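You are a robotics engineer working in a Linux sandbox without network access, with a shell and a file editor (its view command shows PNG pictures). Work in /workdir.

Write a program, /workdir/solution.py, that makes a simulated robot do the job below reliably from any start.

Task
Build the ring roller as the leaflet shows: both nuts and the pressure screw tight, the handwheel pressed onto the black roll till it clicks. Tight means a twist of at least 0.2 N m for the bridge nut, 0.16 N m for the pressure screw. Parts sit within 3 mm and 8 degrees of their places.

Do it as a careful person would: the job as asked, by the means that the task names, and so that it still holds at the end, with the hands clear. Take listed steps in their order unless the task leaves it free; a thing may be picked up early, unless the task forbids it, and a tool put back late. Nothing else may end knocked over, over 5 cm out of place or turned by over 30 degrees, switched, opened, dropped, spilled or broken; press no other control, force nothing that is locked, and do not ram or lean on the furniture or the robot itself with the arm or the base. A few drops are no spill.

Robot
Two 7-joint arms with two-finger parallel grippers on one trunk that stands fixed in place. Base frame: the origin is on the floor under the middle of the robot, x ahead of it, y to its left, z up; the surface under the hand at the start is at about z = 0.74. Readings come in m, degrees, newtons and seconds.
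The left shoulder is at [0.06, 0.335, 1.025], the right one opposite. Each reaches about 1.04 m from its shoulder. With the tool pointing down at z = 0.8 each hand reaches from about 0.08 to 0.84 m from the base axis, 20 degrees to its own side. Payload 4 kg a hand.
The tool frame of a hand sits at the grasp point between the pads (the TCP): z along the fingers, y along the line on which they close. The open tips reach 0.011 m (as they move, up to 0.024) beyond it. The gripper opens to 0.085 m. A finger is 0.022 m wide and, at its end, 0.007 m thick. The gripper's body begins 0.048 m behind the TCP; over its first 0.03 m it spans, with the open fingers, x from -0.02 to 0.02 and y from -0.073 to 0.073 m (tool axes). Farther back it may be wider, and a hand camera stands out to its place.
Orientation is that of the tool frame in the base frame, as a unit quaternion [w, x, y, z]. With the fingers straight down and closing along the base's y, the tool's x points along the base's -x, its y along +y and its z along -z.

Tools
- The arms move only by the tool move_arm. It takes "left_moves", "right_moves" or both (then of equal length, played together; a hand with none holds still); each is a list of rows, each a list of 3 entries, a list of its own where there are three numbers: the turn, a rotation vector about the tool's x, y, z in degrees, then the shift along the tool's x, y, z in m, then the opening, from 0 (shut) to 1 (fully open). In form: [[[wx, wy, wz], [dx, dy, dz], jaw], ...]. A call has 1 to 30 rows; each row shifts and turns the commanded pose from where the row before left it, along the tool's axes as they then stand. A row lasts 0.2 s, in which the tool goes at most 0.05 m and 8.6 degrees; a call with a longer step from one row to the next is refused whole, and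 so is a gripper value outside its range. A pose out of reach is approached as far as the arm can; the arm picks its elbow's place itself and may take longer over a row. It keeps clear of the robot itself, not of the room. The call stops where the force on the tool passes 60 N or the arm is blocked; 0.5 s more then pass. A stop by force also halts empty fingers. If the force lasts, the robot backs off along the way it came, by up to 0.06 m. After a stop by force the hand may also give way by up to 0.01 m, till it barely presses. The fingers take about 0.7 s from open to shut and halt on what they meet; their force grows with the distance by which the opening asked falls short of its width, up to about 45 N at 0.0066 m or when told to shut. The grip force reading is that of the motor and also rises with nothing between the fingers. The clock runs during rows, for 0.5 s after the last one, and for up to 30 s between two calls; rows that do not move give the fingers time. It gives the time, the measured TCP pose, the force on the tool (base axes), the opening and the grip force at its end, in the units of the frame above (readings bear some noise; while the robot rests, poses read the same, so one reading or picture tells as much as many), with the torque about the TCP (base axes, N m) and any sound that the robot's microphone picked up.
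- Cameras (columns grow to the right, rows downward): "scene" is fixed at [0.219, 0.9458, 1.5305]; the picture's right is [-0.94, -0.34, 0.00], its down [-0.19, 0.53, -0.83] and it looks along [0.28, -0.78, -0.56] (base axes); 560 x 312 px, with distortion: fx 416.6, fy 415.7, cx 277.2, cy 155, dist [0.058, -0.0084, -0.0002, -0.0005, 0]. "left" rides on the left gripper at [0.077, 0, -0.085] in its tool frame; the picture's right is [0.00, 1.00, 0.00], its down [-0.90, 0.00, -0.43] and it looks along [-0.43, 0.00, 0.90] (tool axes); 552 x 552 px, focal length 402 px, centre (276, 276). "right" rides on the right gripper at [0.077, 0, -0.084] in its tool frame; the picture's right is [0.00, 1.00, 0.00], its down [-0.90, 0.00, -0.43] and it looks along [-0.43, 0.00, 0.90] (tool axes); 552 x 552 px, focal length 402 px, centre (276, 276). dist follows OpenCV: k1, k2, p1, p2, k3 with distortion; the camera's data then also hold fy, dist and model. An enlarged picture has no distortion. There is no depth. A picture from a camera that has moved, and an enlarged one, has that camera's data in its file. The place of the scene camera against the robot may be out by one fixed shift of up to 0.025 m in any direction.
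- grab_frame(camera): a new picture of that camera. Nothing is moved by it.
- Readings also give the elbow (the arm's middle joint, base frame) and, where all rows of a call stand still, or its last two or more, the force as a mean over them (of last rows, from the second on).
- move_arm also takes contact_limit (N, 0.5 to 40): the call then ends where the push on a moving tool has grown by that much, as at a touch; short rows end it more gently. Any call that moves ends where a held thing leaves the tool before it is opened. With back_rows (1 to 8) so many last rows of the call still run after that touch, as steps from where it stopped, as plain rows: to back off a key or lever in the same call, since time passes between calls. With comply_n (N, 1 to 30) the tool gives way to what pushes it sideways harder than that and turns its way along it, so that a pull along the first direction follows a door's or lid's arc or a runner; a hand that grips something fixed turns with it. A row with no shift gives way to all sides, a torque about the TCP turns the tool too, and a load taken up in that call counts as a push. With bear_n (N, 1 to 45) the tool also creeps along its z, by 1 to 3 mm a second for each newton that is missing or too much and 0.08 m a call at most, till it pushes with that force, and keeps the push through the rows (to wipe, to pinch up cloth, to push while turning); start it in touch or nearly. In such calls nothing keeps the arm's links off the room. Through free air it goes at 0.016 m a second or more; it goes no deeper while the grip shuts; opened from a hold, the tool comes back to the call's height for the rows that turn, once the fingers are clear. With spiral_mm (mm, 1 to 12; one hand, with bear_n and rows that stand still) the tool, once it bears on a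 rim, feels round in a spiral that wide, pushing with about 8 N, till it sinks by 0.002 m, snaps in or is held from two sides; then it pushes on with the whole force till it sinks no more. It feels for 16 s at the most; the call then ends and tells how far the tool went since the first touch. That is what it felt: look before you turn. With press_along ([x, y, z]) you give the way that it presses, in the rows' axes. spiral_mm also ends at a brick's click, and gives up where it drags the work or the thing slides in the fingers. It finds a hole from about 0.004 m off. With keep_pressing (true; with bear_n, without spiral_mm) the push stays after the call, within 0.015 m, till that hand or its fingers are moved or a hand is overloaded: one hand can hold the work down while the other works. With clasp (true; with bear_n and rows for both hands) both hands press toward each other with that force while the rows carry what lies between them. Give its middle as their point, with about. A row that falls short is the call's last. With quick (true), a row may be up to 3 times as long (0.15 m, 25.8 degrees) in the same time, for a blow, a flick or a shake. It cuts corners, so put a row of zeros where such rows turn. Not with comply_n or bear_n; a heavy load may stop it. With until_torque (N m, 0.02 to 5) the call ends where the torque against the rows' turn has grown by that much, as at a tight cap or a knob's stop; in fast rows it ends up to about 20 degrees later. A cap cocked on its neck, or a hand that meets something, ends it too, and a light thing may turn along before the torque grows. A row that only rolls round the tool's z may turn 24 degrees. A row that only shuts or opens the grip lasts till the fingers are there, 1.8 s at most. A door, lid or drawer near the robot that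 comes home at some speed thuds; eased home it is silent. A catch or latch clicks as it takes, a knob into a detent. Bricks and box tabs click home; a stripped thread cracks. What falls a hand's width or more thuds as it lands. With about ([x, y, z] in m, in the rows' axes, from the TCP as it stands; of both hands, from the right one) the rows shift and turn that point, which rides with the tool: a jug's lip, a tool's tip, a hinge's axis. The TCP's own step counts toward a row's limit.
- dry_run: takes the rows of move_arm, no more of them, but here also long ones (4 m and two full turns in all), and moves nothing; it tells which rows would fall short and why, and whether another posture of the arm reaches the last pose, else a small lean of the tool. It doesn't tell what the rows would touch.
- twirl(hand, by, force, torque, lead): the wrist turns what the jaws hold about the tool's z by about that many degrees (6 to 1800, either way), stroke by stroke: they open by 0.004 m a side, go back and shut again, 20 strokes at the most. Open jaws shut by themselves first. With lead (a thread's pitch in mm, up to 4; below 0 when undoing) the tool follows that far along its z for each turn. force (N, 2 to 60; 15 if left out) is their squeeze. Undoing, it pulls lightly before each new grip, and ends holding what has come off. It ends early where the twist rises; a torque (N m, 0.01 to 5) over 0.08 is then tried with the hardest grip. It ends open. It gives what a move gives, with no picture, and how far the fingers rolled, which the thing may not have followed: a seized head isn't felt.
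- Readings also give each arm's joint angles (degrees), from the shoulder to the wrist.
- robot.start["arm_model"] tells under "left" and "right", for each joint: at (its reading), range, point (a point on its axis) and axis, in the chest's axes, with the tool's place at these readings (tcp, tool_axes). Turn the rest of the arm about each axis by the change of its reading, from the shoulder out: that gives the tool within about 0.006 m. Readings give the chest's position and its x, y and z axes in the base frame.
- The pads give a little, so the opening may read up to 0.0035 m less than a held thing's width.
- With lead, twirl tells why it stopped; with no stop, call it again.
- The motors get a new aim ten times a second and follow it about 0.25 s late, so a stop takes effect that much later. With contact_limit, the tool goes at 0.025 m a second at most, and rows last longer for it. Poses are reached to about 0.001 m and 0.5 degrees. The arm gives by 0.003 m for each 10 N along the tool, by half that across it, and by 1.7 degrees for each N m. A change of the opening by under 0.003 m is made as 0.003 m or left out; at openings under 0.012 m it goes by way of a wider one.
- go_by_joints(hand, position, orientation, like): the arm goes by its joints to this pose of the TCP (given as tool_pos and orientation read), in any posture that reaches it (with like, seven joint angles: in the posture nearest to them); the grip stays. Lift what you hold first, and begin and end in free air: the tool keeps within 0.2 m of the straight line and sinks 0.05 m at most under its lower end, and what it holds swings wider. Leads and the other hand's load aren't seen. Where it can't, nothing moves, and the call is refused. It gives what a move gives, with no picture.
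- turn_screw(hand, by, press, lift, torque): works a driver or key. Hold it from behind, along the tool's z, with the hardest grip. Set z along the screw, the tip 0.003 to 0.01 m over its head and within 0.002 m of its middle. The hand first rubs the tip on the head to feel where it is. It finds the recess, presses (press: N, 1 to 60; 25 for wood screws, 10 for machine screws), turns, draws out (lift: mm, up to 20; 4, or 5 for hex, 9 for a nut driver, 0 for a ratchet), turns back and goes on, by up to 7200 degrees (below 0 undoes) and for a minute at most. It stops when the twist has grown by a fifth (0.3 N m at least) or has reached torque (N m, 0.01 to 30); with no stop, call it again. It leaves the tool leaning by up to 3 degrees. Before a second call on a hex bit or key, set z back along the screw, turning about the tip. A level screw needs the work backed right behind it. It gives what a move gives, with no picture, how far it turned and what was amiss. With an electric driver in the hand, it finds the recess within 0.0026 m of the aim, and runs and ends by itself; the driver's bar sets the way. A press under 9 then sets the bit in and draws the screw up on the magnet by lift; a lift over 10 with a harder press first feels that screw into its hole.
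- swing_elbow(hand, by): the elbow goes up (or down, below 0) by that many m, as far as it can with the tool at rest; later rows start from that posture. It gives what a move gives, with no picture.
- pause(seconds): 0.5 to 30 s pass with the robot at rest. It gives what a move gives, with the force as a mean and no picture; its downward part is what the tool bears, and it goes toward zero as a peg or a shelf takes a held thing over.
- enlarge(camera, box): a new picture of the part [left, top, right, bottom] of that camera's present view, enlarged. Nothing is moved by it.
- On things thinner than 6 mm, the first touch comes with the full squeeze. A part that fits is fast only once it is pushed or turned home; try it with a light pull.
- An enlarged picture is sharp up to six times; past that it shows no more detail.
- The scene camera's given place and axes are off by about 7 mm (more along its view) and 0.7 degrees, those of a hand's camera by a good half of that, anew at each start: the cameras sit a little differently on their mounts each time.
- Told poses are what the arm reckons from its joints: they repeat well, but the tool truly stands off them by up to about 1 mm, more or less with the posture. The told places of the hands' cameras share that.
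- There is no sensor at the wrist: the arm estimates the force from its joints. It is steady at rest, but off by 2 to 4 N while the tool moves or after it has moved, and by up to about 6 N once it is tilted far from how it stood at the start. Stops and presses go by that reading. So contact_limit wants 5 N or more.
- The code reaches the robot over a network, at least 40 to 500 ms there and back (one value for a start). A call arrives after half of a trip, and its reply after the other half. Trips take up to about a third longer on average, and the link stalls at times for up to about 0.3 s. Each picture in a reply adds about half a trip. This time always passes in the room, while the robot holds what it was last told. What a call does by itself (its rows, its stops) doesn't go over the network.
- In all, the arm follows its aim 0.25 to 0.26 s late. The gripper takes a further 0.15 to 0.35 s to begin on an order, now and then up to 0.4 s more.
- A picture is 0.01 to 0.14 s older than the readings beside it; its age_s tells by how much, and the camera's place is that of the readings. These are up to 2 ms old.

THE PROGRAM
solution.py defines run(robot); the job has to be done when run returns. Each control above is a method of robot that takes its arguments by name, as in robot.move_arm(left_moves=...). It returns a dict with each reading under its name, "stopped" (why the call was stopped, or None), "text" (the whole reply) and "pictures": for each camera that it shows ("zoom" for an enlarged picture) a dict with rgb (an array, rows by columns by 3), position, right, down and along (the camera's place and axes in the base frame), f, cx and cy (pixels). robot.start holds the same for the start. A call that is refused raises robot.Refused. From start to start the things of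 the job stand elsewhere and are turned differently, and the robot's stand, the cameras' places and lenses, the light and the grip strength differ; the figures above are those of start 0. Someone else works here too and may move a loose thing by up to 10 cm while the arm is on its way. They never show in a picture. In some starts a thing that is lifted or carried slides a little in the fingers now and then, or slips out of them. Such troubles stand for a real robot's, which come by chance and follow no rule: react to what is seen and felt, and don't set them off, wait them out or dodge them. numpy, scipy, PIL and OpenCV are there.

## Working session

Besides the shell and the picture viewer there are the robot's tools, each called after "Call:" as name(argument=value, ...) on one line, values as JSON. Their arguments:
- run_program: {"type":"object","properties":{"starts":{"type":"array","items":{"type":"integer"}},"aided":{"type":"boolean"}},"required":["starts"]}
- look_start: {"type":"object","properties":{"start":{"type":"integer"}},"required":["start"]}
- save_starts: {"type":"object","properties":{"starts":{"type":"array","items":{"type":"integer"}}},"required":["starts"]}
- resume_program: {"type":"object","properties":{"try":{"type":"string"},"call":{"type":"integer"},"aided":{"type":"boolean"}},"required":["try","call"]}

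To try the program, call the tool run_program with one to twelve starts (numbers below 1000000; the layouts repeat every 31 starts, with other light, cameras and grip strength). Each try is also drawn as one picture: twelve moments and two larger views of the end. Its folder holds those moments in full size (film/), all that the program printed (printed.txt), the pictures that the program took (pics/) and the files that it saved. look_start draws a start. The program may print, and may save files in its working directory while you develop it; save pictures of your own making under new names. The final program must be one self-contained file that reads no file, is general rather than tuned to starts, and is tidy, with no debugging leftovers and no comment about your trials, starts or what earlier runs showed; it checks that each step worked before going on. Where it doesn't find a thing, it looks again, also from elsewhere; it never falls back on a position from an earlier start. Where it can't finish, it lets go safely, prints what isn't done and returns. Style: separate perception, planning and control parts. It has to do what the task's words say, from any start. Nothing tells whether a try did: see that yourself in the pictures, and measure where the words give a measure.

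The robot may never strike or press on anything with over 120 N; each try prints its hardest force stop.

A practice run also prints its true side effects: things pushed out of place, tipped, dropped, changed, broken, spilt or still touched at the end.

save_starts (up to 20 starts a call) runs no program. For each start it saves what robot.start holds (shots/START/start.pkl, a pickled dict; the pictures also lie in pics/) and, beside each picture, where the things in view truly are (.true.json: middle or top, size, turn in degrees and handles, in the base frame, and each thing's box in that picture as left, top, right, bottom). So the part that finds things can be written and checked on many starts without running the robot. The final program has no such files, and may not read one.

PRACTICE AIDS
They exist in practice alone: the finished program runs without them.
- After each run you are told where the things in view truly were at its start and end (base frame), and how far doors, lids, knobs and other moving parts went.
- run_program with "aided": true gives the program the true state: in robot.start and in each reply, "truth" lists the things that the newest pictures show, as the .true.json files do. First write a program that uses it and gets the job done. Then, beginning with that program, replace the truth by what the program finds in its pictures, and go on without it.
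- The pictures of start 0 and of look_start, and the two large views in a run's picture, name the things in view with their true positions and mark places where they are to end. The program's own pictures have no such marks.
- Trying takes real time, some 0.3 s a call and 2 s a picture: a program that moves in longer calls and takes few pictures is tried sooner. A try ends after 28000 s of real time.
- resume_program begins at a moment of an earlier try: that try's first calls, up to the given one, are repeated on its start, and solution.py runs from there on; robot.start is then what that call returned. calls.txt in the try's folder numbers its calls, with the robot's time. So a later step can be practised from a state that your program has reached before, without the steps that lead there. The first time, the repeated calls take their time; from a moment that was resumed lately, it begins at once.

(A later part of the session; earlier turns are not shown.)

```bash
cd /workdir && cat dev/build.sh && wc dev/src/* && cat dev/src/00_head.py dev/src/10_models.py dev/src/20_see.py
```

```text
#!/bin/bash
# usage: build.sh [main-file]  -> solution.py = src + dev tail + main ; no argument: final file
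cd /workdir
if [ -z "$1" ]; then cat dev/src/*.py > solution.py; else cat dev/src/*.py dev/tail.py "$1" > solution.py; fi
python3 -c "compile(open('solution.py').read(),'s','exec')" && wc -l solution.py
   222   1061   8788 dev/src/00_head.py
   286   1844  13403 dev/src/10_models.py
   176   1128   9106 dev/src/20_see.py
   389   2611  20665 dev/src/25_find.py
   599   3937  31524 dev/src/30_plan.py
   342   1705  16881 dev/src/40_hand.py
   279   1436  13568 dev/src/50_job.py
  2293  13722 113935 total
"""Builds the ring roller: bearing blocks, rolls, yoke, bridge, nuts, screw and handwheel.

The file has five parts: geometry, models, perception, planning and control (with the job's
sequence at its end). Lengths are in metres and poses are 4 x 4 matrices in the base frame;
only the drawings of the parts are given in millimetres.
"""
import dataclasses
import functools
import itertools

import cv2
import numpy as np
from scipy.ndimage import maximum_filter1d
from scipy.optimize import least_squares
from scipy.spatial import ConvexHull
from scipy.spatial.distance import cdist
from scipy.spatial.transform import Rotation

# ======================================================================================
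# Geometry
# ======================================================================================

MM = 0.001
X, Y, Z = np.eye(3)


def unit(v):
    v = np.asarray(v, float)
    return v / np.maximum(np.linalg.norm(v, axis=-1, keepdims=True), 1e-12)


def pose_of(rotation=np.eye(3), position=(0, 0, 0)):
    pose = np.eye(4)
    pose[:3, :3], pose[:3, 3] = rotation, position
    return pose


def shift(x=0.0, y=0.0, z=0.0):
    return pose_of(position=(x, y, z))


def rotation_of(vector):
    return cv2.Rodrigues(np.array(vector, float))[0]


def vector_of(rotation):
    return Rotation.from_matrix(rotation[:3, :3]).as_rotvec()


def turn(axis, degrees):
    return pose_of(rotation_of(unit(axis) * np.radians(degrees)))


def small_motion(six):
    """The pose for a rotation vector followed by a shift."""
    return pose_of(rotation_of(six[:3]), six[3:6])


def inverse(pose):
    return pose_of(pose[:3, :3].T, -pose[:3, :3].T @ pose[:3, 3])


def apply(pose, points):
    return np.asarray(points) @ pose[:3, :3].T + pose[:3, 3]


def moved(pose, by):
    """The pose shifted by a vector in base axes."""
    return pose_of(pose[:3, :3], pose[:3, 3] + by)


def distance(a, b):
    return float(np.linalg.norm(a[:3, 3] - b[:3, 3]))


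def angle_between(u, v):
    return float(np.degrees(np.arccos(np.clip(unit(u) @ unit(v), -1, 1))))


def angle_apart(a, b):
    return float(np.degrees(np.arccos(np.clip((np.sum(a[:3, :3] * b[:3, :3]) - 1) / 2, -1, 1))))


def swing(u, v):
    """The least rotation that takes direction u to direction v."""
    axis = np.cross(unit(u), unit(v))
    if np.linalg.norm(axis) < 1e-9:
        axis = np.cross(u, X if abs(unit(u)[0]) < 0.9 else Y)
    return turn(axis, angle_between(u, v))


def righted(pose, up, pivot):
    """The pose turned about a pivot so that a direction comes to point straight up."""
    return shift(*pivot) @ swing(up, Z) @ shift(*-pivot) @ pose


def blend(a, b, share):
    rotation = a[:3, :3] @ rotation_of(share * vector_of(inverse(a) @ b))
    return pose_of(rotation, a[:3, 3] + share * (b[:3, 3] - a[:3, 3]))


class Solid:
    """A union of convex pieces, each given by its corners."""

    def __init__(self, pieces):
        self.pieces = [np.asarray(piece, float) for piece in pieces]
        self.faces = [self._faces(piece) for piece in self.pieces]
        self.planes = np.vstack(self.faces)
        self.first = np.cumsum([0] + [len(faces) for faces in self.faces[:-1]])
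        self.cuts = np.cumsum([len(piece) for piece in self.pieces[:-1]], dtype=int)
        corners = np.vstack(self.pieces)
        self.corners = corners[ConvexHull(corners).vertices]
        self.middle = (corners.min(0) + corners.max(0)) / 2
        self.radius = float(np.linalg.norm(corners - self.middle, axis=1).max())

    @staticmethod
    def _faces(piece):
        planes = ConvexHull(piece).equations
        _, keep = np.unique(np.round(planes, 5) + 0.0, axis=0, return_index=True)
        return planes[keep]

    def gap(self, points):
        """A lower bound of each point's distance from the solid; negative inside."""
        heights = self.planes[:, :3] @ points.T + self.planes[:, 3:]
        return np.maximum.reduceat(heights, self.first).min(0)

    def hides(self, points, eye, slack=0.12 * MM):
        """Which of the points the solid hides from the eye."""
        start = self.planes[:, :3] @ points.T + (self.planes[:, 3:] + slack)
        end = (self.planes[:, :3] @ eye + self.planes[:, 3] + slack)[:, None]
        crossing = start / np.where(np.abs(start - end) < 1e-12, 1e-12, start - end)
        enter = np.where(start > 0, np.where(end > 0, 2.0, crossing), 0.0)
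        leave = np.where((start <= 0) & (end > 0), crossing, 1.0)
        return (np.maximum.reduceat(enter, self.first)
                < np.minimum.reduceat(leave, self.first)).any(0)


def box(x, y, z):
    return np.array(list(itertools.product(x, y, z)), float)


def prism(outline_xz, y):
    return np.array([(x, side, z) for x, z in outline_xz for side in y], float)


def circle(radius, z, count, at=(0, 0)):
    angles = (np.arange(count) + 0.5) * 2 * np.pi / count
    return np.c_[at[0] + radius * np.cos(angles), at[1] + radius * np.sin(angles),
                 np.full(count, float(z))]


def mirrored(pieces, *axes):
    """The pieces together with their mirror images across each of the given axes."""
    for axis in axes:
        pieces = pieces + [piece * (1 - 2 * np.eye(3)[axis]) for piece in pieces]
    return pieces


class Shape(Solid):
    """A solid with the edges that a camera sees on it, drawn in millimetres.

    flats are convex pieces, drums are turned pieces ((x, y), [(radius, z), ...]) along z,
    and rims are further circles ((x, y), radius, z), such as the mouths of holes.
    """

    def __init__(self, flats=(), drums=(), rims=(), spacing=1.5):
        turned = [np.vstack([circle(r, z, 20, at) for r, z in profile]) for at, profile in drums]
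        super().__init__([piece * MM for piece in list(flats) + turned])
        self.spacing = spacing * MM
        rims = list(rims) + [(at, r, z) for at, profile in drums for r, z in profile]
        edges = [self._creases(k) for k in range(len(flats))]
        for at, radius, z in rims:
            points = circle(radius, z, max(12, int(2 * np.pi * radius / spacing)), at)
            edges.append(np.c_[points * MM, unit(np.cross(Z, points - (*at, z)))])
        edges = np.vstack(edges)
        _, keep = np.unique(np.round(edges[:, :3] / (0.1 * MM)) + 0.0, axis=0, return_index=True)
        self.edges = edges[keep]
        self.flanks = np.array([
            (*at, r0 + share * (r1 - r0), z0 + share * (z1 - z0))
            for at, profile in drums for (r0, z0), (r1, z1) in zip(profile, profile[1:])
            if abs(r1 - r0) < 0.01 for share in self._shares((z1 - z0) * MM)]).reshape(-1, 4) * MM

    def _shares(self, length):
        count = int(round(abs(length) / self.spacing))
        return (np.arange(count) + 0.5) / max(count, 1)

    def _creases(self, index):
        """Points and directions along those edges of a piece that are edges of the whole."""
        piece, faces = self.pieces[index], self.faces[index]
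        touches = np.abs(faces[:, :3] @ piece.T + faces[:, 3:]) < 1e-7
        found = [np.zeros((0, 6))]
        ring = circle(0.1 * MM, 0, 24)
        for i, j in itertools.combinations(range(len(faces)), 2):
            ends = piece[touches[i] & touches[j]]
            if len(ends) < 2 or faces[i, :3] @ faces[j, :3] > 0.92:
                continue
            along = unit(ends[-1] - ends[0])
            points = ends[0] + np.outer(self._shares(np.linalg.norm(ends[-1] - ends[0])),
                                        ends[-1] - ends[0])
            around = ring[:, :1] * faces[i, :3] + ring[:, 1:2] * np.cross(along, faces[i, :3])
            inside = self.gap((points[:, None] + around).reshape(-1, 3)) < 1e-7
            filled = inside.reshape(len(points), len(ring)).sum(1)
            points = points[(np.abs(filled - 12) > 2) & (filled < 23)]
            found.append(np.c_[points, np.tile(along, (len(points), 1))])
        return np.vstack(found)

    def outline(self, eye):
        """Points and directions of the edges and round flanks that are seen from the eye."""
        edges = [self.edges]
        if len(self.flanks):
            towards = eye[:2] - self.flanks[:, :2]
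            ratio = self.flanks[:, 2] / np.maximum(np.linalg.norm(towards, axis=1), 1e-9)
            flanks, towards = self.flanks[ratio < 0.9], towards[ratio < 0.9]
            for side in (-1, 1):
                angle = np.arctan2(towards[:, 1], towards[:, 0]) + side * np.arccos(ratio[ratio < 0.9])
                edges.append(np.c_[flanks[:, 0] + flanks[:, 2] * np.cos(angle),
                                   flanks[:, 1] + flanks[:, 2] * np.sin(angle),
                                   flanks[:, 3], np.tile(Z, (len(flanks), 1))])
        edges = np.vstack(edges)
        edges = edges[~self.hides(edges[:, :3], eye)]
        return edges[:, :3], edges[:, 3:]



# ======================================================================================
# Models: the kit, its bench and the gripper, drawn in millimetres
# ======================================================================================
# The frame's axes serve for the whole bench: x to the robot's right, y away from the robot,
# z up from the board.


def frame_shape():
    cheek = (24, 36)
    quarter = [box((0, 72.2), cheek, (10, 26)),
               box((0, 12.4), cheek, (26, 52)),
               prism([(56.55, 26), (72.2, 26), (72.2, 52), (58.55, 52), (56.55, 49)], cheek),
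               prism([(12.4, 26), (31.75, 26), (31.75, 49), (27, 56), (12.4, 56)], cheek),
               prism([(12.4, 56), (27, 56), (27, 104), (14.4, 104), (12.4, 101)], cheek)]
    stud = [(4, 104), (4, 125), (3, 126)]
    return Shape([box((-95, 95), (-58, 58), (2, 10))] + mirrored(quarter, 0, 1),
                 [((20, -30), stud), ((-20, 30), stud)], spacing=2.5)


def block_shape():
    faces = (-9.5, 9.5)
    bed = [(6.35 * np.sin(a), 16 - 6.35 * np.cos(a)) for a in np.radians(np.arange(0, 91, 18))]
    half = [prism([(x0, 0), (x1, 0), (x1, z1), (x0, z0)], faces)
            for (x0, z0), (x1, z1) in zip(bed, bed[1:])]
    half.append(prism([(6.35, 0), (12, 0), (12, 20), (8.35, 20), (6.35, 17.45)], faces))
    return Shape(mirrored(half, 0) + mirrored([box((12, 15), (6.58, 9.5), (0, 20))], 0, 1),
                 spacing=1.2)


def roll_shape(*end):
    body = [[(17.5, -20), (19, -18.5), (19, -4)], [(17, -4), (17, 4)],
            [(19, 4), (19, 18.5), (17.5, 20)], [(5.3, -42), (6, -41.3), (6, -20)]]
    return Shape(drums=[((0, 0), profile) for profile in body + list(end)], spacing=2)


def yoke_shape():
    leg = box((-12, 12), (23.6, 39.6), (2, 18))
    trim = [box((12, 15), (36.6, 39.6), (4, 28)), box((6.5, 12), (23.6, 39.6), (0, 2))]
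    return Shape([box((-12, 12), (-39.6, 39.6), (18, 28))] + mirrored([leg], 1)
                 + mirrored(trim, 0, 1), spacing=2)


def plate_shape():
    corner = np.radians(np.arange(0, 91, 22.5))
    slab = np.array([(25 + 4 * np.cos(a), 37 + 4 * np.sin(a), z) for a in corner for z in (0, 8)])
    holes = [(at, 4.45, z) for at in ((20, -30), (-20, 30)) for z in (0, 8)]
    return Shape([np.vstack(mirrored([slab], 0, 1))], [((0, 0), [(9.45, 8), (9.45, 15.1)])],
                 holes + [((0, 0), 6.3, 16)], spacing=2)


def turned_shape(profiles, rims=(), spacing=1.5):
    return Shape(drums=[((0, 0), profile) for profile in profiles],
                 rims=[((0, 0), radius, z) for radius, z in rims], spacing=spacing)


UPRIGHT, UPSIDE_DOWN = np.eye(4), turn(X, 180)
ON_SIDE, ON_END = turn(X, 90), turn(Y, 90)
ACROSS_X, ACROSS_Y = turn(Z, 90), np.eye(4)


def at(x, y, z):
    return shift(x * MM, y * MM, z * MM)


def across_z(height):
    return at(0, 0, height) @ ON_SIDE


@dataclasses.dataclass(eq=False)
class Kind:
    """A kind of part.

    rests are the ways in which it can lie, berths those in which it may be put down. A turned
    part is the same all round its z, any other after half a turn. Each grip is (axes, width,
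    patches): the fingers close along the y of those axes, and bear on the patches, which are
    rectangles (x range, z range). A grey part has a steel shaft, and a steel or black body.
    """
    name: str
    shape: Shape
    colour: str
    count: int
    rests: tuple
    berths: tuple = (UPRIGHT,)
    turned: bool = False
    grips: tuple = ()
    black: bool = False

    def body(self):
        """The wide pieces of a turned part."""
        return Solid([piece for piece in self.shape.pieces if piece[:, 0].max() > 12 * MM])


FRAME = Kind("frame", frame_shape(), "green", 1, (UPRIGHT,))
BLOCK = Kind("bearing block", block_shape(), "yellow", 6, (UPRIGHT, ON_SIDE, ON_END, UPSIDE_DOWN),
             berths=(UPRIGHT, ON_SIDE, ON_END),
             grips=((ACROSS_Y, 19, [((-15, 15), (0, 10)), ((-15, -7), (10, 20)), ((7, 15), (10, 20))]),
                    (ACROSS_X, 30, [((-9.5, -6.5), (0, 20)), ((6.5, 9.5), (0, 20))]),
                    (across_z(10), 20, [((-15, -8), (-9, 9)), ((8, 15), (-9, 9))])))
ROLL_GRIPS = ((ACROSS_Y, 38, [((0, 0), (-18, -4)), ((0, 0), (4, 18))]),
              (across_z(0), 40, [((-6, 6), (16, 17))]))
IDLER = Kind("idler roll", roll_shape([(6, 20), (6, 41.3), (5.3, 42)]), "grey", 2, (ON_END,),
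             berths=(), turned=True, grips=ROLL_GRIPS)
DRIVE = Kind("drive roll", roll_shape([(6, 20), (6, 44)], [(5, 44), (5, 58), (3.3, 60)]), "grey",
             1, (ON_END,), berths=(), turned=True, grips=ROLL_GRIPS, black=True)
YOKE = Kind("yoke", yoke_shape(), "yellow", 1, (UPRIGHT, ON_END, UPSIDE_DOWN), (UPRIGHT, ON_END),
            grips=((ACROSS_X, 24, [((-24, 24), (18, 28))]),
                   (ACROSS_Y, 79.2, [((-12, 12), (4, 28))])))
PLATE = Kind("bridge plate", plate_shape(), "red", 1, (UPRIGHT, ON_SIDE, UPSIDE_DOWN),
             (UPRIGHT, ON_SIDE), grips=((ACROSS_X, 58, [((-36, 36), (0, 8))]),))
NUT = Kind("bridge nut",
           turned_shape([[(7.9, 0), (7.9, 11.2)], [(13.35, 11.2), (13.35, 21.5), (12.9, 22)]],
                        [(4.75, 0), (4.75, 22)], spacing=1.2),
           "yellow", 2, (UPRIGHT, ON_END, UPSIDE_DOWN), (UPRIGHT, ON_END), turned=True,
           grips=((ACROSS_Y, 27, [((0, 0), (11, 22))]), (across_z(11), 22, [((-4, 4), (-3, 3))])))
SCREW = Kind("pressure screw",
             turned_shape([[(4, 0), (4.8, 1), (4.8, 18.5)], [(8, 18.5), (8, 22.5)],
                           [(5, 22.5), (5, 45)], [(16.6, 45), (16.6, 57)]]),
             "grey", 1, (turn(Y, 75), ON_END, UPRIGHT, UPSIDE_DOWN), (turn(Y, 75),), turned=True,
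< truncated lines 357-400 >
...t("handwheel", WHEEL, at(0, -73.6, 67.65) @ TO_BACK, 16.4 * MM, way=(0, 1, 0),
            pressed=True)])
THREAD_PITCH = 1.25 * MM

TABLE_HEIGHT, TABLE_LEVEL, BASE_LEVEL = 0.74, -10 * MM, 10 * MM
BASE_SPAN = np.array([(-95, -58), (95, 58)]) * MM
BOARD_SPAN = np.array([(-430, -186), (430, 131)]) * MM
WORK_SPAN = np.array([(-560, -243), (560, 330)]) * MM
WALLS = np.array([620, 580]) * MM
CRADLES = (195, 275, 355)
BOARD = Solid([box(*BOARD_SPAN.T, (TABLE_LEVEL, -MM))])
FITTINGS = Solid([piece * MM for piece in
                  mirrored([box((75, 103), (40, 64), (0, 6))], 0, 1)
                  + [prism([(x, 0), (x + 16 * side, 0), (x + 16 * side, 26), (x + 10 * side, 26),
                            (x, 15)], (y - 5, y + 5))
                     for x in CRADLES for y in (26, 90) for side in (-1, 1)]
                  + [box((339, 401), (-113, -85), (0, 12))]])
STAND = Solid([box((172, 218), (-118, -72), (0, 26)) * MM])
CLOTH_CORNER = Solid([box((-800, -520), (0, 340), (-10, 90)) * MM])
CARD = Shape([apply(turn(X, -30), box((-212.5, 212.5), (0, 3), (2, 305)))], spacing=6)
LEAFLET = Solid([np.vstack([CARD.corners, box((-0.213, 0.213), (0, 0.16), (0, 0.003))])])

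PAD_LENGTH, PAD_HALF_WIDTH, FULL_OPENING = 37.5 * MM, 11 * MM, 85 * MM
PALM = Solid([np.vstack([box((-13, 13), (-20, 20), [-48]), box((-13, 13), (-43, 43), (-85, -101))]) * MM])
HAND_BODY = Solid([piece * MM for piece in [
    np.vstack([circle(39, -101, 12), circle(39, -170, 12), circle(47, -310, 12)]),
    box((38, 99), (-14, 14), (-120, -81.5)), box((30, 80), (-45, 45), (-169, -136)),
    box((-53, -30), (-18, 18), (-118, -82))]])
CAMERA_IN_TOOL = at(77, 0, -85) @ turn(Y, -25.5) @ turn(Z, 90)


def tip_reach(width):
    """How far the fingertips reach beyond the tool centre at an opening."""
    return (np.sqrt(57.5 ** 2 - (width / MM / 2 - 5.7) ** 2) - 33) * MM


@functools.cache
def fingers(millimetres):
    """Both fingers with their links, in the tool's axes, at an opening."""
    half, tip, shut = millimetres / 2, tip_reach(millimetres * MM) / MM, 1 - millimetres / 85

    def link(half_width, *joints):
        return np.array([(x, y + dy, z + dz) for y, z, radius in joints
                         for dy, dz, _ in circle(radius, 0, 8) for x in (-half_width, half_width)])

    knuckle = (half + 7.5, tip - 44.5, 6.3)
    pad = [(0, 0), (7.5, 0), (12.5, 5), (14, 40), (0, 40)]
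    return Solid([piece * MM for piece in mirrored([
        np.array([(x, half + y, tip - z) for y, z in pad for x in (-11, 11)]),
        link(14, knuckle, (half + 25.5, tip - 51, 7), (62 - 7 * shut ** 2, 24 * shut - 87, 10)),
        link(19.5, (13.2, -77.5, 6.3), (0.7 * half + 9.2, 0.7 * tip - 54.4, 6.3)),
        link(14, (13.2, -77.5, 6.3), knuckle)], 1)])


@dataclasses.dataclass(eq=False)
class Part:
    """A part that was found. A caught one is on its thread or shaft, but not yet home."""
    kind: Kind
    pose: np.ndarray
    seat: Seat = None
    caught: bool = False

    @property
    def middle(self):
        return apply(self.pose, self.kind.shape.middle)


class Bench:
    """What is known of the bench: the frame, the leaflet and the parts that were found."""

    def __init__(self, origin):
        self.origin = origin
        self.leaflet = origin @ shift(0, 0.1, TABLE_LEVEL)
        self.parts = []

    def host(self, seat):
        """The pose of the thing that the seat belongs to."""
        if seat.host is FRAME:
            return self.origin
        return next((part.pose for part in self.parts if part.kind is seat.host), None)

    def bodies(self, without=()):
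        """Everything that stands on the board and the table, as (solid, pose)."""
        return ([(solid, self.origin) for solid in (FRAME.shape, FITTINGS, STAND, CLOTH_CORNER)]
                + [(LEAFLET, self.leaflet)]
                + [(part.kind.shape, part.pose) for part in self.parts if part not in without])

    def coloured(self, colours, without=()):
        """The known things of those colours, as (solid, pose)."""
        return [(STAND, self.origin)] * ("grey" in colours) + [
            (part.kind.shape, part.pose) for part in self.parts
            if part.kind.colour in colours and part not in without]

    def missing(self):
        """The kinds of the parts that are yet to be found, once for each part."""
        return [kind for kind in LOOSE_KINDS
                for _ in range(kind.count - sum(part.kind is kind for part in self.parts))]

    def loose(self, kind):
        return [part for part in self.parts if part.kind is kind and not part.seat]

    def caught(self, seat):
        """The loose part that stands on a seat's thread or shaft, if there is one."""
        for part in self.loose(seat.kind):
            off = inverse(self.host(seat) @ seat.place) @ part.pose
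            part.caught = bool(seat.fastens and off[2, 2] > 0.9 and np.hypot(*off[:2, 3]) < 6 * MM
                               and abs(off[2, 3]) < seat.depth)
        return next((part for part in self.loose(seat.kind) if part.caught), None)

    def strays(self, kind):
        """The loose parts of a kind that lie on the frame, where they are in the way."""
        return [part for part in self.loose(kind)
                if (np.abs(apply(inverse(self.origin), part.middle)[:2]) < BASE_SPAN[1]).all()]

    def floor(self, points, inset=0.0):
        """The spots under points: on the table, the board or the frame's base, less an inset."""
        local = apply(inverse(self.origin), points)
        local[..., 2] = TABLE_LEVEL
        for (low, high), level in ((BOARD_SPAN, 0), (BASE_SPAN, BASE_LEVEL)):
            inside = ((local[..., :2] > low + inset) & (local[..., :2] < high - inset)).all(-1)
            local[..., 2] = np.where(inside, level, local[..., 2])
        return apply(self.origin, local)

# ======================================================================================
# Perception
# ======================================================================================

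WIDE_SEARCH = np.array([12, 9, 6, 4, 3, 2, 1.4, 1, 0.7, 0.5]) * MM
NEAR_SEARCH = np.array([3, 2.2, 1.6, 1.2, 0.9, 0.7, 0.5, 0.4]) * MM
CERTAIN, SURE, FAIR, LIKELY = 0.72, 0.6, 0.45, 0.35
UNSEEN = 0.4  # the likeness to a part that is granted to what the frame hides
GREY_SHARE = 0.78  # of a steel part's silhouette; the rest of it mirrors the wood


class View:
    """A picture with its camera's pose (x right, y down, z along the view)."""

    def __init__(self, picture):
        self.rgb = np.ascontiguousarray(picture["rgb"])
        self.f, self.centre = picture["f"], np.array([picture["cx"], picture["cy"]]) - 0.5
        axes = np.array([picture["right"], picture["down"], picture["along"]], float).T
        self.told = pose_of(Rotation.from_matrix(axes).as_matrix(), picture["position"])
        self.camera = self.told
        self.size = np.array(self.rgb.shape[1::-1])
        self.blockers = []
        self.tint = np.zeros(2)
        self._slopes = {}

    @property
    def eye(self):
        return self.camera[:3, 3]

    def pixels(self, local):
        return self.f * local[..., :2] / np.maximum(local[..., 2:], 1e-3) + self.centre

    def project(self, points):
        return self.pixels(apply(inverse(self.camera), points))

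    def shows(self, pixels, margin=3):
        return ((pixels > margin) & (pixels < self.size - 1 - margin)).all(-1)

    def ray(self, pixels):
        flat = (np.asarray(pixels, float) - self.centre) / self.f
        return np.concatenate([flat, np.ones_like(flat[..., :1])], -1) @ self.camera[:3, :3].T

    def at_height(self, pixels, z):
        ray = self.ray(pixels)
        return self.eye + ray * (z - self.eye[2]) / np.minimum(ray[..., 2:], -1e-3)

    def scale(self, point):
        """Pixels to the metre at a point."""
        return self.f / max(apply(inverse(self.camera), point)[2], 0.02)

    def slopes(self, blur):
        """The picture's colour gradients in x and y, in units of a just clear edge."""
        if blur not in self._slopes:
            tones = np.log(cv2.GaussianBlur(self.rgb.astype(np.float32), (0, 0), blur) + 12)
            tones += 1.0 * (tones - tones.mean(2, keepdims=True))
            slopes = [cv2.Sobel(tones, cv2.CV_32F, dx, 1 - dx, scale=blur / 8) for dx in (1, 0)]
            grain = float(np.median(np.linalg.norm(slopes[0][::3, ::3], axis=2)))
            self._slopes[blur] = [slope / (0.02 + 2 * grain) for slope in slopes]
        return self._slopes[blur]

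    def silhouette(self, solid, pose, step=1, corner=(0, 0), size=None):
        """The solid's mask, in the picture shrunk by step, or in a window of that."""
        mask = np.zeros(tuple(self.size // step if size is None else size)[::-1], np.uint8)
        local = apply(inverse(self.camera) @ pose, np.vstack(solid.pieces))
        if local[:, 2].max() > 0.01:
            corners = np.clip((self.pixels(local) + 0.5) / step - 0.5 - corner, -3e4, 3e4)
            for piece in np.split((corners * 8).astype(np.int32), solid.cuts):
                cv2.fillConvexPoly(mask, cv2.convexHull(piece), 1, shift=3)
        return mask > 0

    def covered(self, bodies=(), margin=3):
        """The mask of what the blockers and further bodies cover."""
        mask = np.zeros(self.size[::-1], bool)
        for solid, pose in list(self.blockers) + list(bodies):
            mask |= self.silhouette(solid, pose)
        return cv2.dilate(mask.astype(np.uint8), np.ones((2 * margin + 1,) * 2)) > 0

    def ground(self, origin):
        """For each pixel, the x and y that it shows at the level of the origin, in its axes."""
        pixels = np.dstack(np.meshgrid(*(np.arange(count) for count in self.size)))
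        return apply(inverse(origin), self.at_height(pixels, origin[2, 3]))[..., :2]

    def edges(self, shape, pose, others=()):
        """The shape's edge points that this view shows, their pixels and their normals."""
        points, along = shape.outline(apply(inverse(pose), self.eye))
        world = apply(pose, points)
        pixels = self.project(world)
        run = self.project(apply(pose, points + 1e-4 * along)) - pixels
        keep = self.shows(pixels) & (np.linalg.norm(run, axis=1) > 2e-5 * self.scale(pose[:3, 3]))
        for solid, place in list(self.blockers) + list(others):
            back = inverse(place)
            seen, eye = apply(back, world[keep]), apply(back, self.eye)
            if len(seen) and near_sight(solid, seen, eye):
                keep[keep] = ~solid.hides(seen, eye)
        return points[keep], pixels[keep], unit(run[keep]) @ np.array([[0, 1.0], [-1, 0]])

    def match(self, pixels, normals, reach):
        """For each edge point, the offset along its normal to the likeliest edge in the
        picture, and how clear that edge is (0 to 1)."""
        if not len(pixels):
            return np.zeros(0), np.zeros(0)
        blur = 1.0 if reach < 7 else 2.0 if reach < 20 else 4.0
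        step = 0.6 * blur
        offsets = step * np.arange(-int(reach / step) - 1, int(reach / step) + 2)
        spots = (pixels[:, None] + offsets[None, :, None] * normals[:, None]).astype(np.float32)
        gx, gy = (cv2.remap(s, spots, None, cv2.INTER_LINEAR) for s in self.slopes(blur))
        nx, ny = normals[:, 0, None, None], normals[:, 1, None, None]
        across = np.linalg.norm(gx * nx + gy * ny, axis=2)
        aslant = np.linalg.norm(gy * nx - gx * ny, axis=2)
        before, middle, after = across[:, :-2], across[:, 1:-1], across[:, 2:]
        power = np.maximum(middle - 1.5 * aslant[:, 1:-1], 0) ** 2
        clear = power / (power + 1) * ((middle >= before) & (middle > after))
        fine = offsets[1:-1] + step * np.clip(
            0.5 * (before - after) / np.minimum(before - 2 * middle + after, -1e-6), -0.5, 0.5)
        best = np.argmax(clear * (1 + 0.1 * np.log1p(power)) * np.exp(-(fine / reach) ** 2), 1)
        rows = np.arange(len(pixels))
        return fine[rows, best], clear[rows, best]


def near_sight(solid, points, eye):
    """Whether the solid's bounding ball comes near the sight lines to the points."""
    lines = points - eye
    share = np.clip(lines @ (solid.middle - eye) / np.sum(lines ** 2, 1), 0, 1)
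    return np.linalg.norm(eye + share[:, None] * lines - solid.middle, axis=1).min() < solid.radius


def fit_pose(shape, pose, views, reaches, others=(), give=(20, 0.02), prior=None):
    """Moves the shape till its edges lie on those in the views.

    reaches are the search widths of the rounds. give is how far, in degrees and metres (one
    figure each, or one for each base axis), the pose is expected to be from the prior.
    Gives the pose and the share of its edges that were found.
    """
    prior = pose if prior is None else prior
    stiffness = 1 / np.r_[np.radians(give[0]) * np.ones(3), give[1] * np.ones(3)] ** 2
    for reach in reaches:
        pivot = apply(pose, shape.middle)
        rows, misses, weights, widths = [], [], [], []
        for view in views:
            points, pixels, normals = view.edges(shape, pose, others)
            scale = view.scale(pivot)
            width = max(reach * scale, 1.8)
            offsets, clear = view.match(pixels, normals, width)
            world = apply(pose, points)
            local = apply(inverse(view.camera), world)
            slope = np.c_[normals, -np.sum(normals * local[:, :2], 1) / local[:, 2]]
            slope = (slope * view.f / local[:, 2:]) @ view.camera[:3, :3].T / scale
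            rows.append(np.c_[np.cross(world - pivot, slope), slope])
            misses.append(offsets / scale)
            weights.append(clear)
            widths.append(np.full(len(clear), width / scale))
        rows, misses, weights, widths = (np.concatenate(a) for a in (rows, misses, weights, widths))
        off = np.r_[vector_of(pose @ inverse(prior)), pivot - apply(prior, shape.middle)]
        step = np.zeros(6)
        for spread in (0.7, 0.45, 0.3):
            trust = weights / (1 + ((misses - rows @ step) / (spread * widths)) ** 2) ** 2
            trust = trust / (1.5 * widths) ** 2
            step = np.linalg.solve((rows.T * trust) @ rows + np.diag(stiffness),
                                   (rows.T * trust) @ misses - stiffness * off)
        pose = shift(*(pivot + step[3:])) @ pose_of(rotation_of(step[:3]), (0, 0, 0)) \
            @ shift(*-pivot) @ pose
    return pose, edge_score(shape, pose, views, others)


def edge_score(shape, pose, views, others=(), reach=0.5 * MM):
    """The share of the shape's edges that lie on edges in the views."""
    scores = []
    for view in views:
        _, pixels, normals = view.edges(shape, pose, others)
        width = max(reach * view.scale(apply(pose, shape.middle)), 1.5)
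        offsets, clear = view.match(pixels, normals, width)
        scores.append(clear * np.exp(-(offsets / width) ** 2))
    scores = np.concatenate(scores)
    return float(scores.sum() / max(len(scores), 25))
```

```bash
cd /workdir && cat dev/src/25_find.py
```

```text
def tones(view):
    """For each pixel how much redder than green and greener than blue it is, and how light."""
    logs = np.log(cv2.GaussianBlur(view.rgb.astype(np.float32), (0, 0), 1.0) + 8)
    return (logs[..., 0] - logs[..., 1] - view.tint[0], logs[..., 1] - logs[..., 2] - view.tint[1],
            logs.mean(2))


def colour_mask(view, colour):
    red, yellow, light = tones(view)
    if colour == "green":
        return (red < -0.25) & (yellow > 0.2 - 0.2 * (red + 0.6) * (red < -0.6))
    if colour == "yellow":
        return (yellow > 0.5) & (red > -0.1) & (red < 0.9 * yellow)
    if colour == "red":
        return (red > 0.36) & (yellow < 0.12 + 0.3 * red)
    return (red + yellow < 0.18 + 0.1 * (light < 4.2)) & (red > -0.2)


def board_tint(view, origin):
    """The camera's colour cast, from the bare wood before the frame."""
    spots = np.array(list(itertools.product(np.arange(-0.2, 0.2, 0.005),
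                                            np.arange(-0.18, 0.12, 0.005), [0])))
    pixels = view.project(apply(origin, spots))
    columns, rows = pixels[view.shows(pixels)].astype(int).T
    red, yellow, light = (tone[rows, columns] for tone in tones(view))
    wood = (red > 0) & (red < 0.3) & (yellow > 0.15) & (yellow < 0.45) & (light > 4.5)
    if wood.sum() < 100:
        return view.tint
    return view.tint + np.median([red[wood], yellow[wood]], axis=1) - (0.14, 0.27)


def blobs(view, mask, level, least_area):
    """The patches of a mask as (middle pixel, radius in pixels), the largest first."""
    joined = cv2.morphologyEx(mask.astype(np.uint8), cv2.MORPH_OPEN, np.ones((2, 2)))
    joined = cv2.morphologyEx(joined, cv2.MORPH_CLOSE, np.ones((5, 5)))
    _, _, stats, _ = cv2.connectedComponentsWithStats(joined)
    found = []
    for left, top, width, height, area in sorted(stats[1:].tolist(), key=lambda row: -row[4]):
        middle = np.array([left + width / 2, top + height / 2])
        if area > max(least_area * view.scale(view.at_height(middle, level)) ** 2, 30):
            found.append((middle, np.hypot(width, height) / 2))
    return found


def match_outlines(view, likeness, solid, poses, roam):
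    """Slides the solid from each pose, level and by up to roam pixels, to where its silhouette
    best covers what looks like it (likeness, 0 to 1). Gives (contrast, pose), best first."""
    middle = apply(poses[0], solid.middle)
    step = max(1, int(solid.radius * view.scale(middle) / 22))
    size = view.size // step
    small = np.nan_to_num(likeness[:size[1] * step, :size[0] * step], nan=0.3)
    small = cv2.resize(small.astype(np.float32), size, interpolation=cv2.INTER_AREA)
    half, roam = int(1.3 * solid.radius * view.scale(middle) / step) + 5, int(roam / step) + 2
    results = []
    for pose in poses:
        middle = apply(pose, solid.middle)
        pixel = view.project(middle)
        corner = np.round(pixel / step).astype(int) - half
        inside = view.silhouette(solid, pose, step, corner, (2 * half, 2 * half))
        ring = (cv2.dilate(inside.astype(np.uint8), np.ones((7, 7))) > 0) & ~inside
        kernel = (inside / max(inside.sum(), 1) - ring / max(ring.sum(), 1)).astype(np.float32)
        area = cv2.warpAffine(small, np.c_[np.eye(2), roam - corner], (2 * (half + roam),) * 2,
                              borderValue=0.3)
        _, contrast, _, best = cv2.minMaxLoc(cv2.matchTemplate(area, kernel, cv2.TM_CCORR))
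        there = view.at_height(pixel + (np.array(best) - roam) * step, middle[2])
        results.append((contrast, moved(pose, there - middle)))
    return sorted(results, key=lambda result: -result[0])


def find_frame(view, level):
    """The frame's rough pose in a view, its y away from the robot, and how well it matches."""
    green = colour_mask(view, "green")
    likeness = np.where(view.covered(), 0.3, green)
    best = 0.0, None
    for middle, radius in blobs(view, green, level, (50 * MM) ** 2)[:4]:
        pose = shift(*view.at_height(middle, level + 0.03)[:2], level)
        for yaws, roam in ((range(0, 180, 12), 0.06), (range(-12, 13, 3), 0.02), ((-2, 0, 2), 0.01)):
            contrast, pose = match_outlines(view, likeness, FRAME.shape,
                                            [pose @ turn(Z, yaw) for yaw in yaws],
                                            roam * view.scale(pose[:3, 3]))[0]
        if contrast > best[0]:
            best = contrast, pose @ turn(Z, 180 * (pose[:2, 1] @ pose[:2, 3] < 0))
    return best


def sight_frame(view, bench):
    """The frame's pose as a camera shows it that may sit askew, and the share of its edges."""
    contrast, rough = find_frame(view, bench.origin[2, 3])
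    others = [(part.kind.shape, part.pose) for part in bench.parts]
    return max((fit_pose(FRAME.shape, guess, [view], WIDE_SEARCH, others, give=(3, 0.012))
                for guess in [bench.origin] + [rough] * (contrast > LIKELY)), key=lambda fit: fit[1])


def calibrate(sightings, pose, leeway):
    """Finds how a hand's camera sits on its mount, and the frame's pose.

    sightings are (view, frame as seen), with the hand turned differently for each. The frame
    is taken to stand level on the board, and within about the leeway of the pose.
    """
    outlines = [view.edges(FRAME.shape, seen) for view, seen in sightings]
    looseness = np.r_[[0.01] * 3, [0.007] * 3, 0.003, 0.003, 3 * leeway, leeway, leeway, 0.6 * MM,
                      np.tile([0.003] * 3 + [0.0012] * 3, len(sightings))]

    def misses(values):
        mount, motion, *slacks = (small_motion(six) for six in values.reshape(-1, 6))
        found = [values / looseness]
        for slack, (view, _), (points, pixels, normals) in zip(slacks, sightings, outlines):
            local = apply(inverse(view.told @ mount @ slack) @ pose @ motion, points)
            found.append(np.sum((view.pixels(local) - pixels) * normals, 1) / view.scale(pose[:3, 3]) / MM)
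        return np.concatenate(found)

    values = least_squares(misses, np.zeros(len(looseness)), x_scale=MM, max_nfev=12).x
    found = pose @ small_motion(values[6:12])
    return small_motion(values[:6]), righted(found, found[:3, 2], found[:3, 3])


def find_leaflet(view, bench):
    """The pose of the leaflet behind the frame, by its white margin against the table, and
    the share of its edges that were found."""
    frame = [(FRAME.shape, bench.origin)]
    red = np.where(view.covered(frame), np.nan, np.clip(tones(view)[0], 0.04, 0.16))
    rim = np.array([(x, 0, 0) for x in np.linspace(-0.2, 0.2, 30)]
                   + [(x, 0, z) for x in (-0.2, 0.2) for z in np.linspace(0, 0.12, 10)])
    outward = np.array([-Z] * 30 + [-X] * 10 + [X] * 10)
    rim = rim + 0.0125 * outward * (1, 0, 0)
    inner, outer = (apply(turn(X, -30), rim + by * outward) for by in (-0.007, 0.009))
    shifts = box(np.arange(-0.12, 0.12, 0.005), np.arange(0.12, 0.32, 0.005), [TABLE_LEVEL])
    best = -np.inf, None
    for yaw in range(-20, 21, 2):
        tone = []
        for points in (inner, outer):
            pixels = view.project(apply(bench.origin, apply(turn(Z, yaw), points) + shifts[:, None]))
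            columns, rows = np.clip(pixels, 0, view.size - 1).astype(int).transpose(2, 0, 1)
            tone.append(np.where(view.shows(pixels), red[rows, columns], np.nan))
        contrast = np.nansum(tone[1] - tone[0], 1)
        if contrast.max() > best[0]:
            best = contrast.max(), bench.origin @ shift(*shifts[contrast.argmax()]) @ turn(Z, yaw)
    return fit_pose(CARD, best[1], [view], WIDE_SEARCH[2:-2], frame,
                    give=((0.1, 0.1, 3), (0.01, 0.01, 0.2 * MM)))


def lowest(shape, pose):
    return float(apply(pose, shape.corners)[:, 2].min())


def rested(shape, rotation, spot):
    """The pose of a shape so turned whose middle lies over a spot on a surface."""
    pose = moved(rotation, spot - apply(rotation, shape.middle))
    return moved(pose, Z * (spot[2] - lowest(shape, pose)))


def headings(kind, rests, step):
    """The rests, turned about the vertical in steps for as far as that makes a difference."""
    for rest in rests:
        span = 360 if abs(rest[2, 2]) < 0.999 else 1 if kind.turned else 180
        for yaw in range(0, span, step):
            yield turn(Z, yaw) @ rest


def attitudes(kind, any_way):
    """The rotations in which a part is looked for: its rests, or all round."""
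    if not any_way:
        return headings(kind, kind.rests, 12)
    return headings(kind, [turn(Y, tilt) @ turn(Z, spin) for tilt in range(20, 180, 23)
                           for spin in range(0, 1 if kind.turned else 180, 30)], 20)


def mean_of(likeness, mask):
    """The mean likeness of those pixels of a mask of which it is known."""
    known = likeness[mask & ~np.isnan(likeness)]
    return float(known.sum() / max(len(known), 0.2 * mask.sum(), 1))


def shade_merit(view, kind, pose):
    """How well the shade of a grey part's body, against that of its shaft, suits its kind."""
    free, light, body = ~view.covered(), view.rgb.mean(2) + 8, view.silhouette(kind.body, pose)
    areas = light[view.silhouette(kind.shape, pose) & free & ~body], light[body & free]
    if min(map(len, areas)) < 30:
        return 0.75
    shaft, body = (np.percentile(area, 75) for area in areas)
    return 1.0 if (shaft > 1.45 * body) == kind.black else 0.4


def judge(view, likeness, kind, pose, others, reaches):
    """Fits a part from a first guess. Gives a merit from 0 to 1, and the pose."""
    pose, score = fit_pose(kind.shape, pose, [view], reaches, others, give=(25, 0.012))
    inside = view.silhouette(kind.shape, pose)
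    width = 2 * int(2 * MM * view.scale(pose[:3, 3])) + 3
    ring = (cv2.dilate(inside.astype(np.uint8), np.ones((width, width))) > 0) & ~inside
    coloured = max(mean_of(likeness, inside) - 0.6 * mean_of(likeness, ring), 0)
    if kind.colour == "grey":
        coloured = min(coloured / GREY_SHARE, 1) * shade_merit(view, kind, pose)
    in_picture = view.shows(view.project(apply(pose, kind.shape.corners))).mean()
    return score * coloured * min(in_picture / 0.7, 1), pose


def clearance(kind, pose, others):
    """How near a part comes to the other bodies; below zero if it reaches into one."""
    points = apply(pose, skin(kind.shape, 7 * MM))
    return min(solid.gap(apply(inverse(place), points)).min() for solid, place in others)


def levelled(view, bench, kind, pose, others):
    """The pose fitted anew as the nearest of the part's rests, unless the view belies that.
    It has to do so clearly if there is nothing for the part to lean on."""
    up = max((variant[:3, :3] @ rest[2, :3] for rest in kind.rests
              for variant in alike(kind, pose, 180)), key=lambda up: up[2])
    if angle_between(up, Z) > 16:
        return pose
    level, score = fit_pose(kind.shape, righted(pose, up, apply(pose, kind.shape.middle)), [view],
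                            NEAR_SEARCH[-6:], others, give=((0.1, 0.1, 5), 5 * MM))
    propped = (np.ptp(bench.floor(apply(pose, kind.shape.corners))[:, 2]) > 4 * MM
               or clearance(kind, pose, others) < 4 * MM)
    loss = edge_score(kind.shape, pose, [view], others) - score
    return level if loss < (0.05 if propped else 0.15) else pose


def settled(view, bench, kind, pose, others):
    """The levelled pose, moved along the line of sight onto the floor, unless the part lies
    higher, on something else."""
    pose = levelled(view, bench, kind, pose, others)
    middle, corners = apply(pose, kind.shape.middle), apply(pose, kind.shape.corners)
    gap = (corners - bench.floor(corners, inset=4 * MM))[:, 2].min()
    if gap > 3.5 * MM:
        return pose
    return moved(pose, view.at_height(view.project(middle), middle[2] - gap) - middle)


def likeness_to(view, colour, bench, without=()):
    """How much each pixel looks like a part of that colour that is not yet known, or like one
    of those left out. It is not a number where the fingers or glare leave that open."""
    known = view.covered(bench.coloured([colour], without), 1)
    for part in without:
        known &= ~view.silhouette(part.kind.shape, part.pose)
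    mask, (red, _, light) = colour_mask(view, colour), tones(view)
    glare = ~mask & (light > 5.2) & (red < 0.07)
    return np.where(view.covered() | glare, np.nan, np.where(known, 0.3 * mask, mask))


def footings(view, bench, point):
    """The spots on which a thing may rest that is seen towards a point near the floor."""
    spots = []
    for height in np.array([10, 28, 48, 70, 95, 120]) * MM:
        spot = view.at_height(view.project(point), bench.origin[2, 3] + height + 0.012) - 0.012 * Z
        if (np.abs(apply(inverse(bench.origin), spot)[:2]) < BASE_SPAN[1]).all():
            spots.append(spot)
    return [bench.floor(point)] + [spot for spot in spots if spot[2] > bench.floor(point)[2] + 3 * MM]


def behind_frame(view, bench, height):
    """The mask of where the frame hides what lies at a height."""
    pixels = np.dstack(np.meshgrid(*(np.arange(1, count, 3) for count in view.size)))
    back = inverse(bench.origin)
    hidden = view.silhouette(FRAME.shape, bench.origin)[1::3, 1::3]
    if hidden.any():
        hidden[hidden] = FRAME.shape.hides(apply(back, view.at_height(pixels[hidden], height)),
                                           apply(back, view.eye))
    return cv2.resize(hidden.astype(np.uint8), view.size) > 0


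def recognise(view, bench, kinds, spots, radius, without=()):
    """The part that best explains a patch of colour over one of the spots: (merit, kind, pose)."""
    shown, others = likeness_to(view, kinds[0].colour, bench, without), bench.bodies(without)
    best = 0.0, None, None
    for any_way, spot in itertools.product((False, True), spots):
        likeness = np.maximum(shown, UNSEEN * behind_frame(view, bench, spot[2] + 0.014))
        guesses, roam = [], (0.6 * radius + 0.008) * view.scale(spot)
        for kind in kinds:
            poses = [rested(kind.shape, rotation, spot) for rotation in attitudes(kind, any_way)]
            matches = match_outlines(view, likeness, kind.shape, poses, roam)
            guesses += [(contrast, kind, pose) for contrast, pose in matches[:16]]
        guesses.sort(key=lambda guess: -guess[0])
        fits = [judge(view, likeness, kind, pose, others, NEAR_SEARCH[:4]) + (kind,)
                for contrast, kind, pose in guesses[:20] if contrast > max(0.25, guesses[0][0] - 0.2)]
        for _, pose, kind in sorted(fits, key=lambda fit: -fit[0])[:3]:
            merit, pose = judge(view, likeness, kind, pose, others, NEAR_SEARCH[2:])
            if clearance(kind, pose, [(FRAME.shape, bench.origin)]) < -5 * MM:
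                merit *= 0.7
            if merit > best[0] + 0.02 * any_way:
                best = merit, kind, settled(view, bench, kind, pose, others)
        if best[0] > CERTAIN:
            break
    return best


def in_free_view(view, points, room=0.025):
    """Which points the view shows with some room to its border and the fingers."""
    free = np.pad(~view.covered(), 1).astype(np.uint8)
    room_px = cv2.distanceTransform(free, cv2.DIST_L2, 3)[1:-1, 1:-1]
    pixels = view.project(points)
    columns, rows = np.clip(pixels, 0, view.size - 1).astype(int).T
    ranges = np.linalg.norm(points - view.eye, axis=1)
    return view.shows(pixels) & (room_px[rows, columns] > room * view.f / ranges) & (ranges < 0.65)


def strange_patches(view, bench, colours=COLOURS):
    """The patches on the bench that no known thing explains: (colour, point, radius)."""
    ground, level = view.ground(bench.origin), bench.origin[2, 3] + 0.012
    free = ((ground > WORK_SPAN[0] + 0.008) & (ground < WORK_SPAN[1])).all(2)
    margin = int(2 * MM * view.scale(view.at_height(view.size / 2, level))) + 1
    patches = []
    for colour in colours:
        known = bench.coloured(COLOURS if colour == "grey" else [colour]) + [(LEAFLET, bench.leaflet)]
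        mask = colour_mask(view, colour) & free & ~view.covered(known, margin)
        for middle, radius in blobs(view, mask, level, (20 * MM if colour == "grey" else 11 * MM) ** 2):
            point = view.at_height(middle, level)
            patches.append((colour, point, radius / view.scale(point)))
    return patches


def is_gone(view, bench, part):
    """Whether the view shows a part's place, with no such part in it."""
    if not in_free_view(view, part.middle[None])[0]:
        return False
    inside = view.silhouette(part.kind.shape, part.pose)
    shown = inside & ~view.covered(bench.bodies([part]), 0)
    likeness = np.nan_to_num(likeness_to(view, part.kind.colour, bench, [part]), nan=0.5)
    return shown.sum() > 0.6 * inside.sum() and likeness[shown].mean() < 0.3


def surroundings(part, margin):
    """Points round a part, for a picture that shows it with a margin."""
    corners = apply(part.pose, part.kind.shape.corners)
    return corners + margin * unit(corners - corners.mean(0))


def nearest_alike(kind, pose, like):
    """Of the poses in which a part is just as in this one, the one nearest to another."""
    return min(alike(kind, pose, 1), key=lambda variant: angle_apart(variant, like))


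def locate(view, bench, part):
    """Where a loose part is now, at or near its known pose: (merit, pose)."""
    likeness, others = likeness_to(view, part.kind.colour, bench, [part]), bench.bodies([part])
    likeness = np.maximum(likeness, UNSEEN * behind_frame(view, bench, part.middle[2]))
    merit, pose = judge(view, likeness, part.kind, part.pose, others, NEAR_SEARCH)
    if merit < CERTAIN and not part.caught:
        spot = np.r_[part.middle[:2], lowest(part.kind.shape, part.pose)]
        other_merit, _, other = recognise(view, bench, [part.kind], [spot], 0.02, [part])
        if other_merit > merit + 0.03:
            return other_merit, nearest_alike(part.kind, other, part.pose)
    return merit, settled(view, bench, part.kind, pose, others)


def locate_in_hand(view, part, tool):
    """The pose of a held part, which may have slid or swung between the pads: (score, pose)."""
    shape, pads = part.kind.shape, tool @ shift(z=0.015)
    pose, score = fit_pose(shape, part.pose, [view], NEAR_SEARCH[1:], give=(2, 1.2 * MM))
    slides = [pads @ at(x, 0, z) @ turn(Y, angle) @ inverse(pads) @ part.pose
              for x in range(-9, 10, 3) for z in range(-6, 13, 3) for angle in range(-24, 25, 6)]
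    slides.sort(key=lambda slide: -edge_score(shape, slide, [view], reach=1.5 * MM))
    fits = [fit_pose(shape, slide, [view], NEAR_SEARCH[1:], give=(2, 1.2 * MM)) for slide in slides[:6]]

    def doubt(slid):
        travel = np.linalg.norm(apply(slid, shape.middle) - apply(pose, shape.middle))
        return min(0.04 + 0.018 * travel / MM + 0.007 * angle_apart(slid, pose), 0.25)

    slid, slid_score = max(fits, key=lambda fit: fit[1] - doubt(fit[0]))
    return (slid_score, slid) if slid_score - doubt(slid) > score else (score, pose)


def locate_host(view, bench, seat):
    """The pose of the thing that a seat belongs to, as a close view shows it; the pose that is
    known already if the view shows too little of it."""
    others = [(part.kind.shape, part.pose) for part in bench.parts if part.kind is not seat.host]
    pose, score = max((fit_pose(seat.host.shape, bench.host(seat), [view], reaches, others,
                                give=(0.5, reaches[1]))
                       for reaches in (NEAR_SEARCH, np.r_[WIDE_SEARCH[2:4], NEAR_SEARCH])),
                      key=lambda fit: fit[1])
    return pose if score > LIKELY else bench.host(seat)


def locate_seated(view, bench, part, seat, seated):
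    """How far short of its seat a part stands: (merit, distance)."""
    shape, others, way = part.kind.shape, bench.bodies([part]), bench.origin[:3, :3] @ seat.way
    guesses = [moved(seated, -short * way) for short in np.arange(0, seat.depth + 0.004, 1.5 * MM)]
    guesses += [seated @ shift(z=play) for play in (-MM, MM) if part.kind in (IDLER, DRIVE)]
    pose, score = max((fit_pose(shape, guess, [view], NEAR_SEARCH[-4:], others, give=(0.7, 0.4 * MM))
                       for guess in guesses),
                      key=lambda fit: fit[1] - 0.05 * (distance(fit[0], seated) > 2 * MM))
    mask, (_, pixels, _) = view.silhouette(shape, pose), view.edges(shape, pose, others)
    shown = np.zeros(mask.shape, np.uint8)
    shown[tuple(pixels.astype(int).T[::-1])] = 1
    width = 2 * int(1.5 * MM * view.scale(pose[:3, 3])) + 1
    mask &= cv2.dilate(shown, np.ones((width, width))) > 0
    coloured = mean_of(likeness_to(view, part.kind.colour, bench, [Part(part.kind, pose), part]), mask)
    return score * min(coloured / 0.55, 1), float((seated - pose)[:3, 3] @ way)
```

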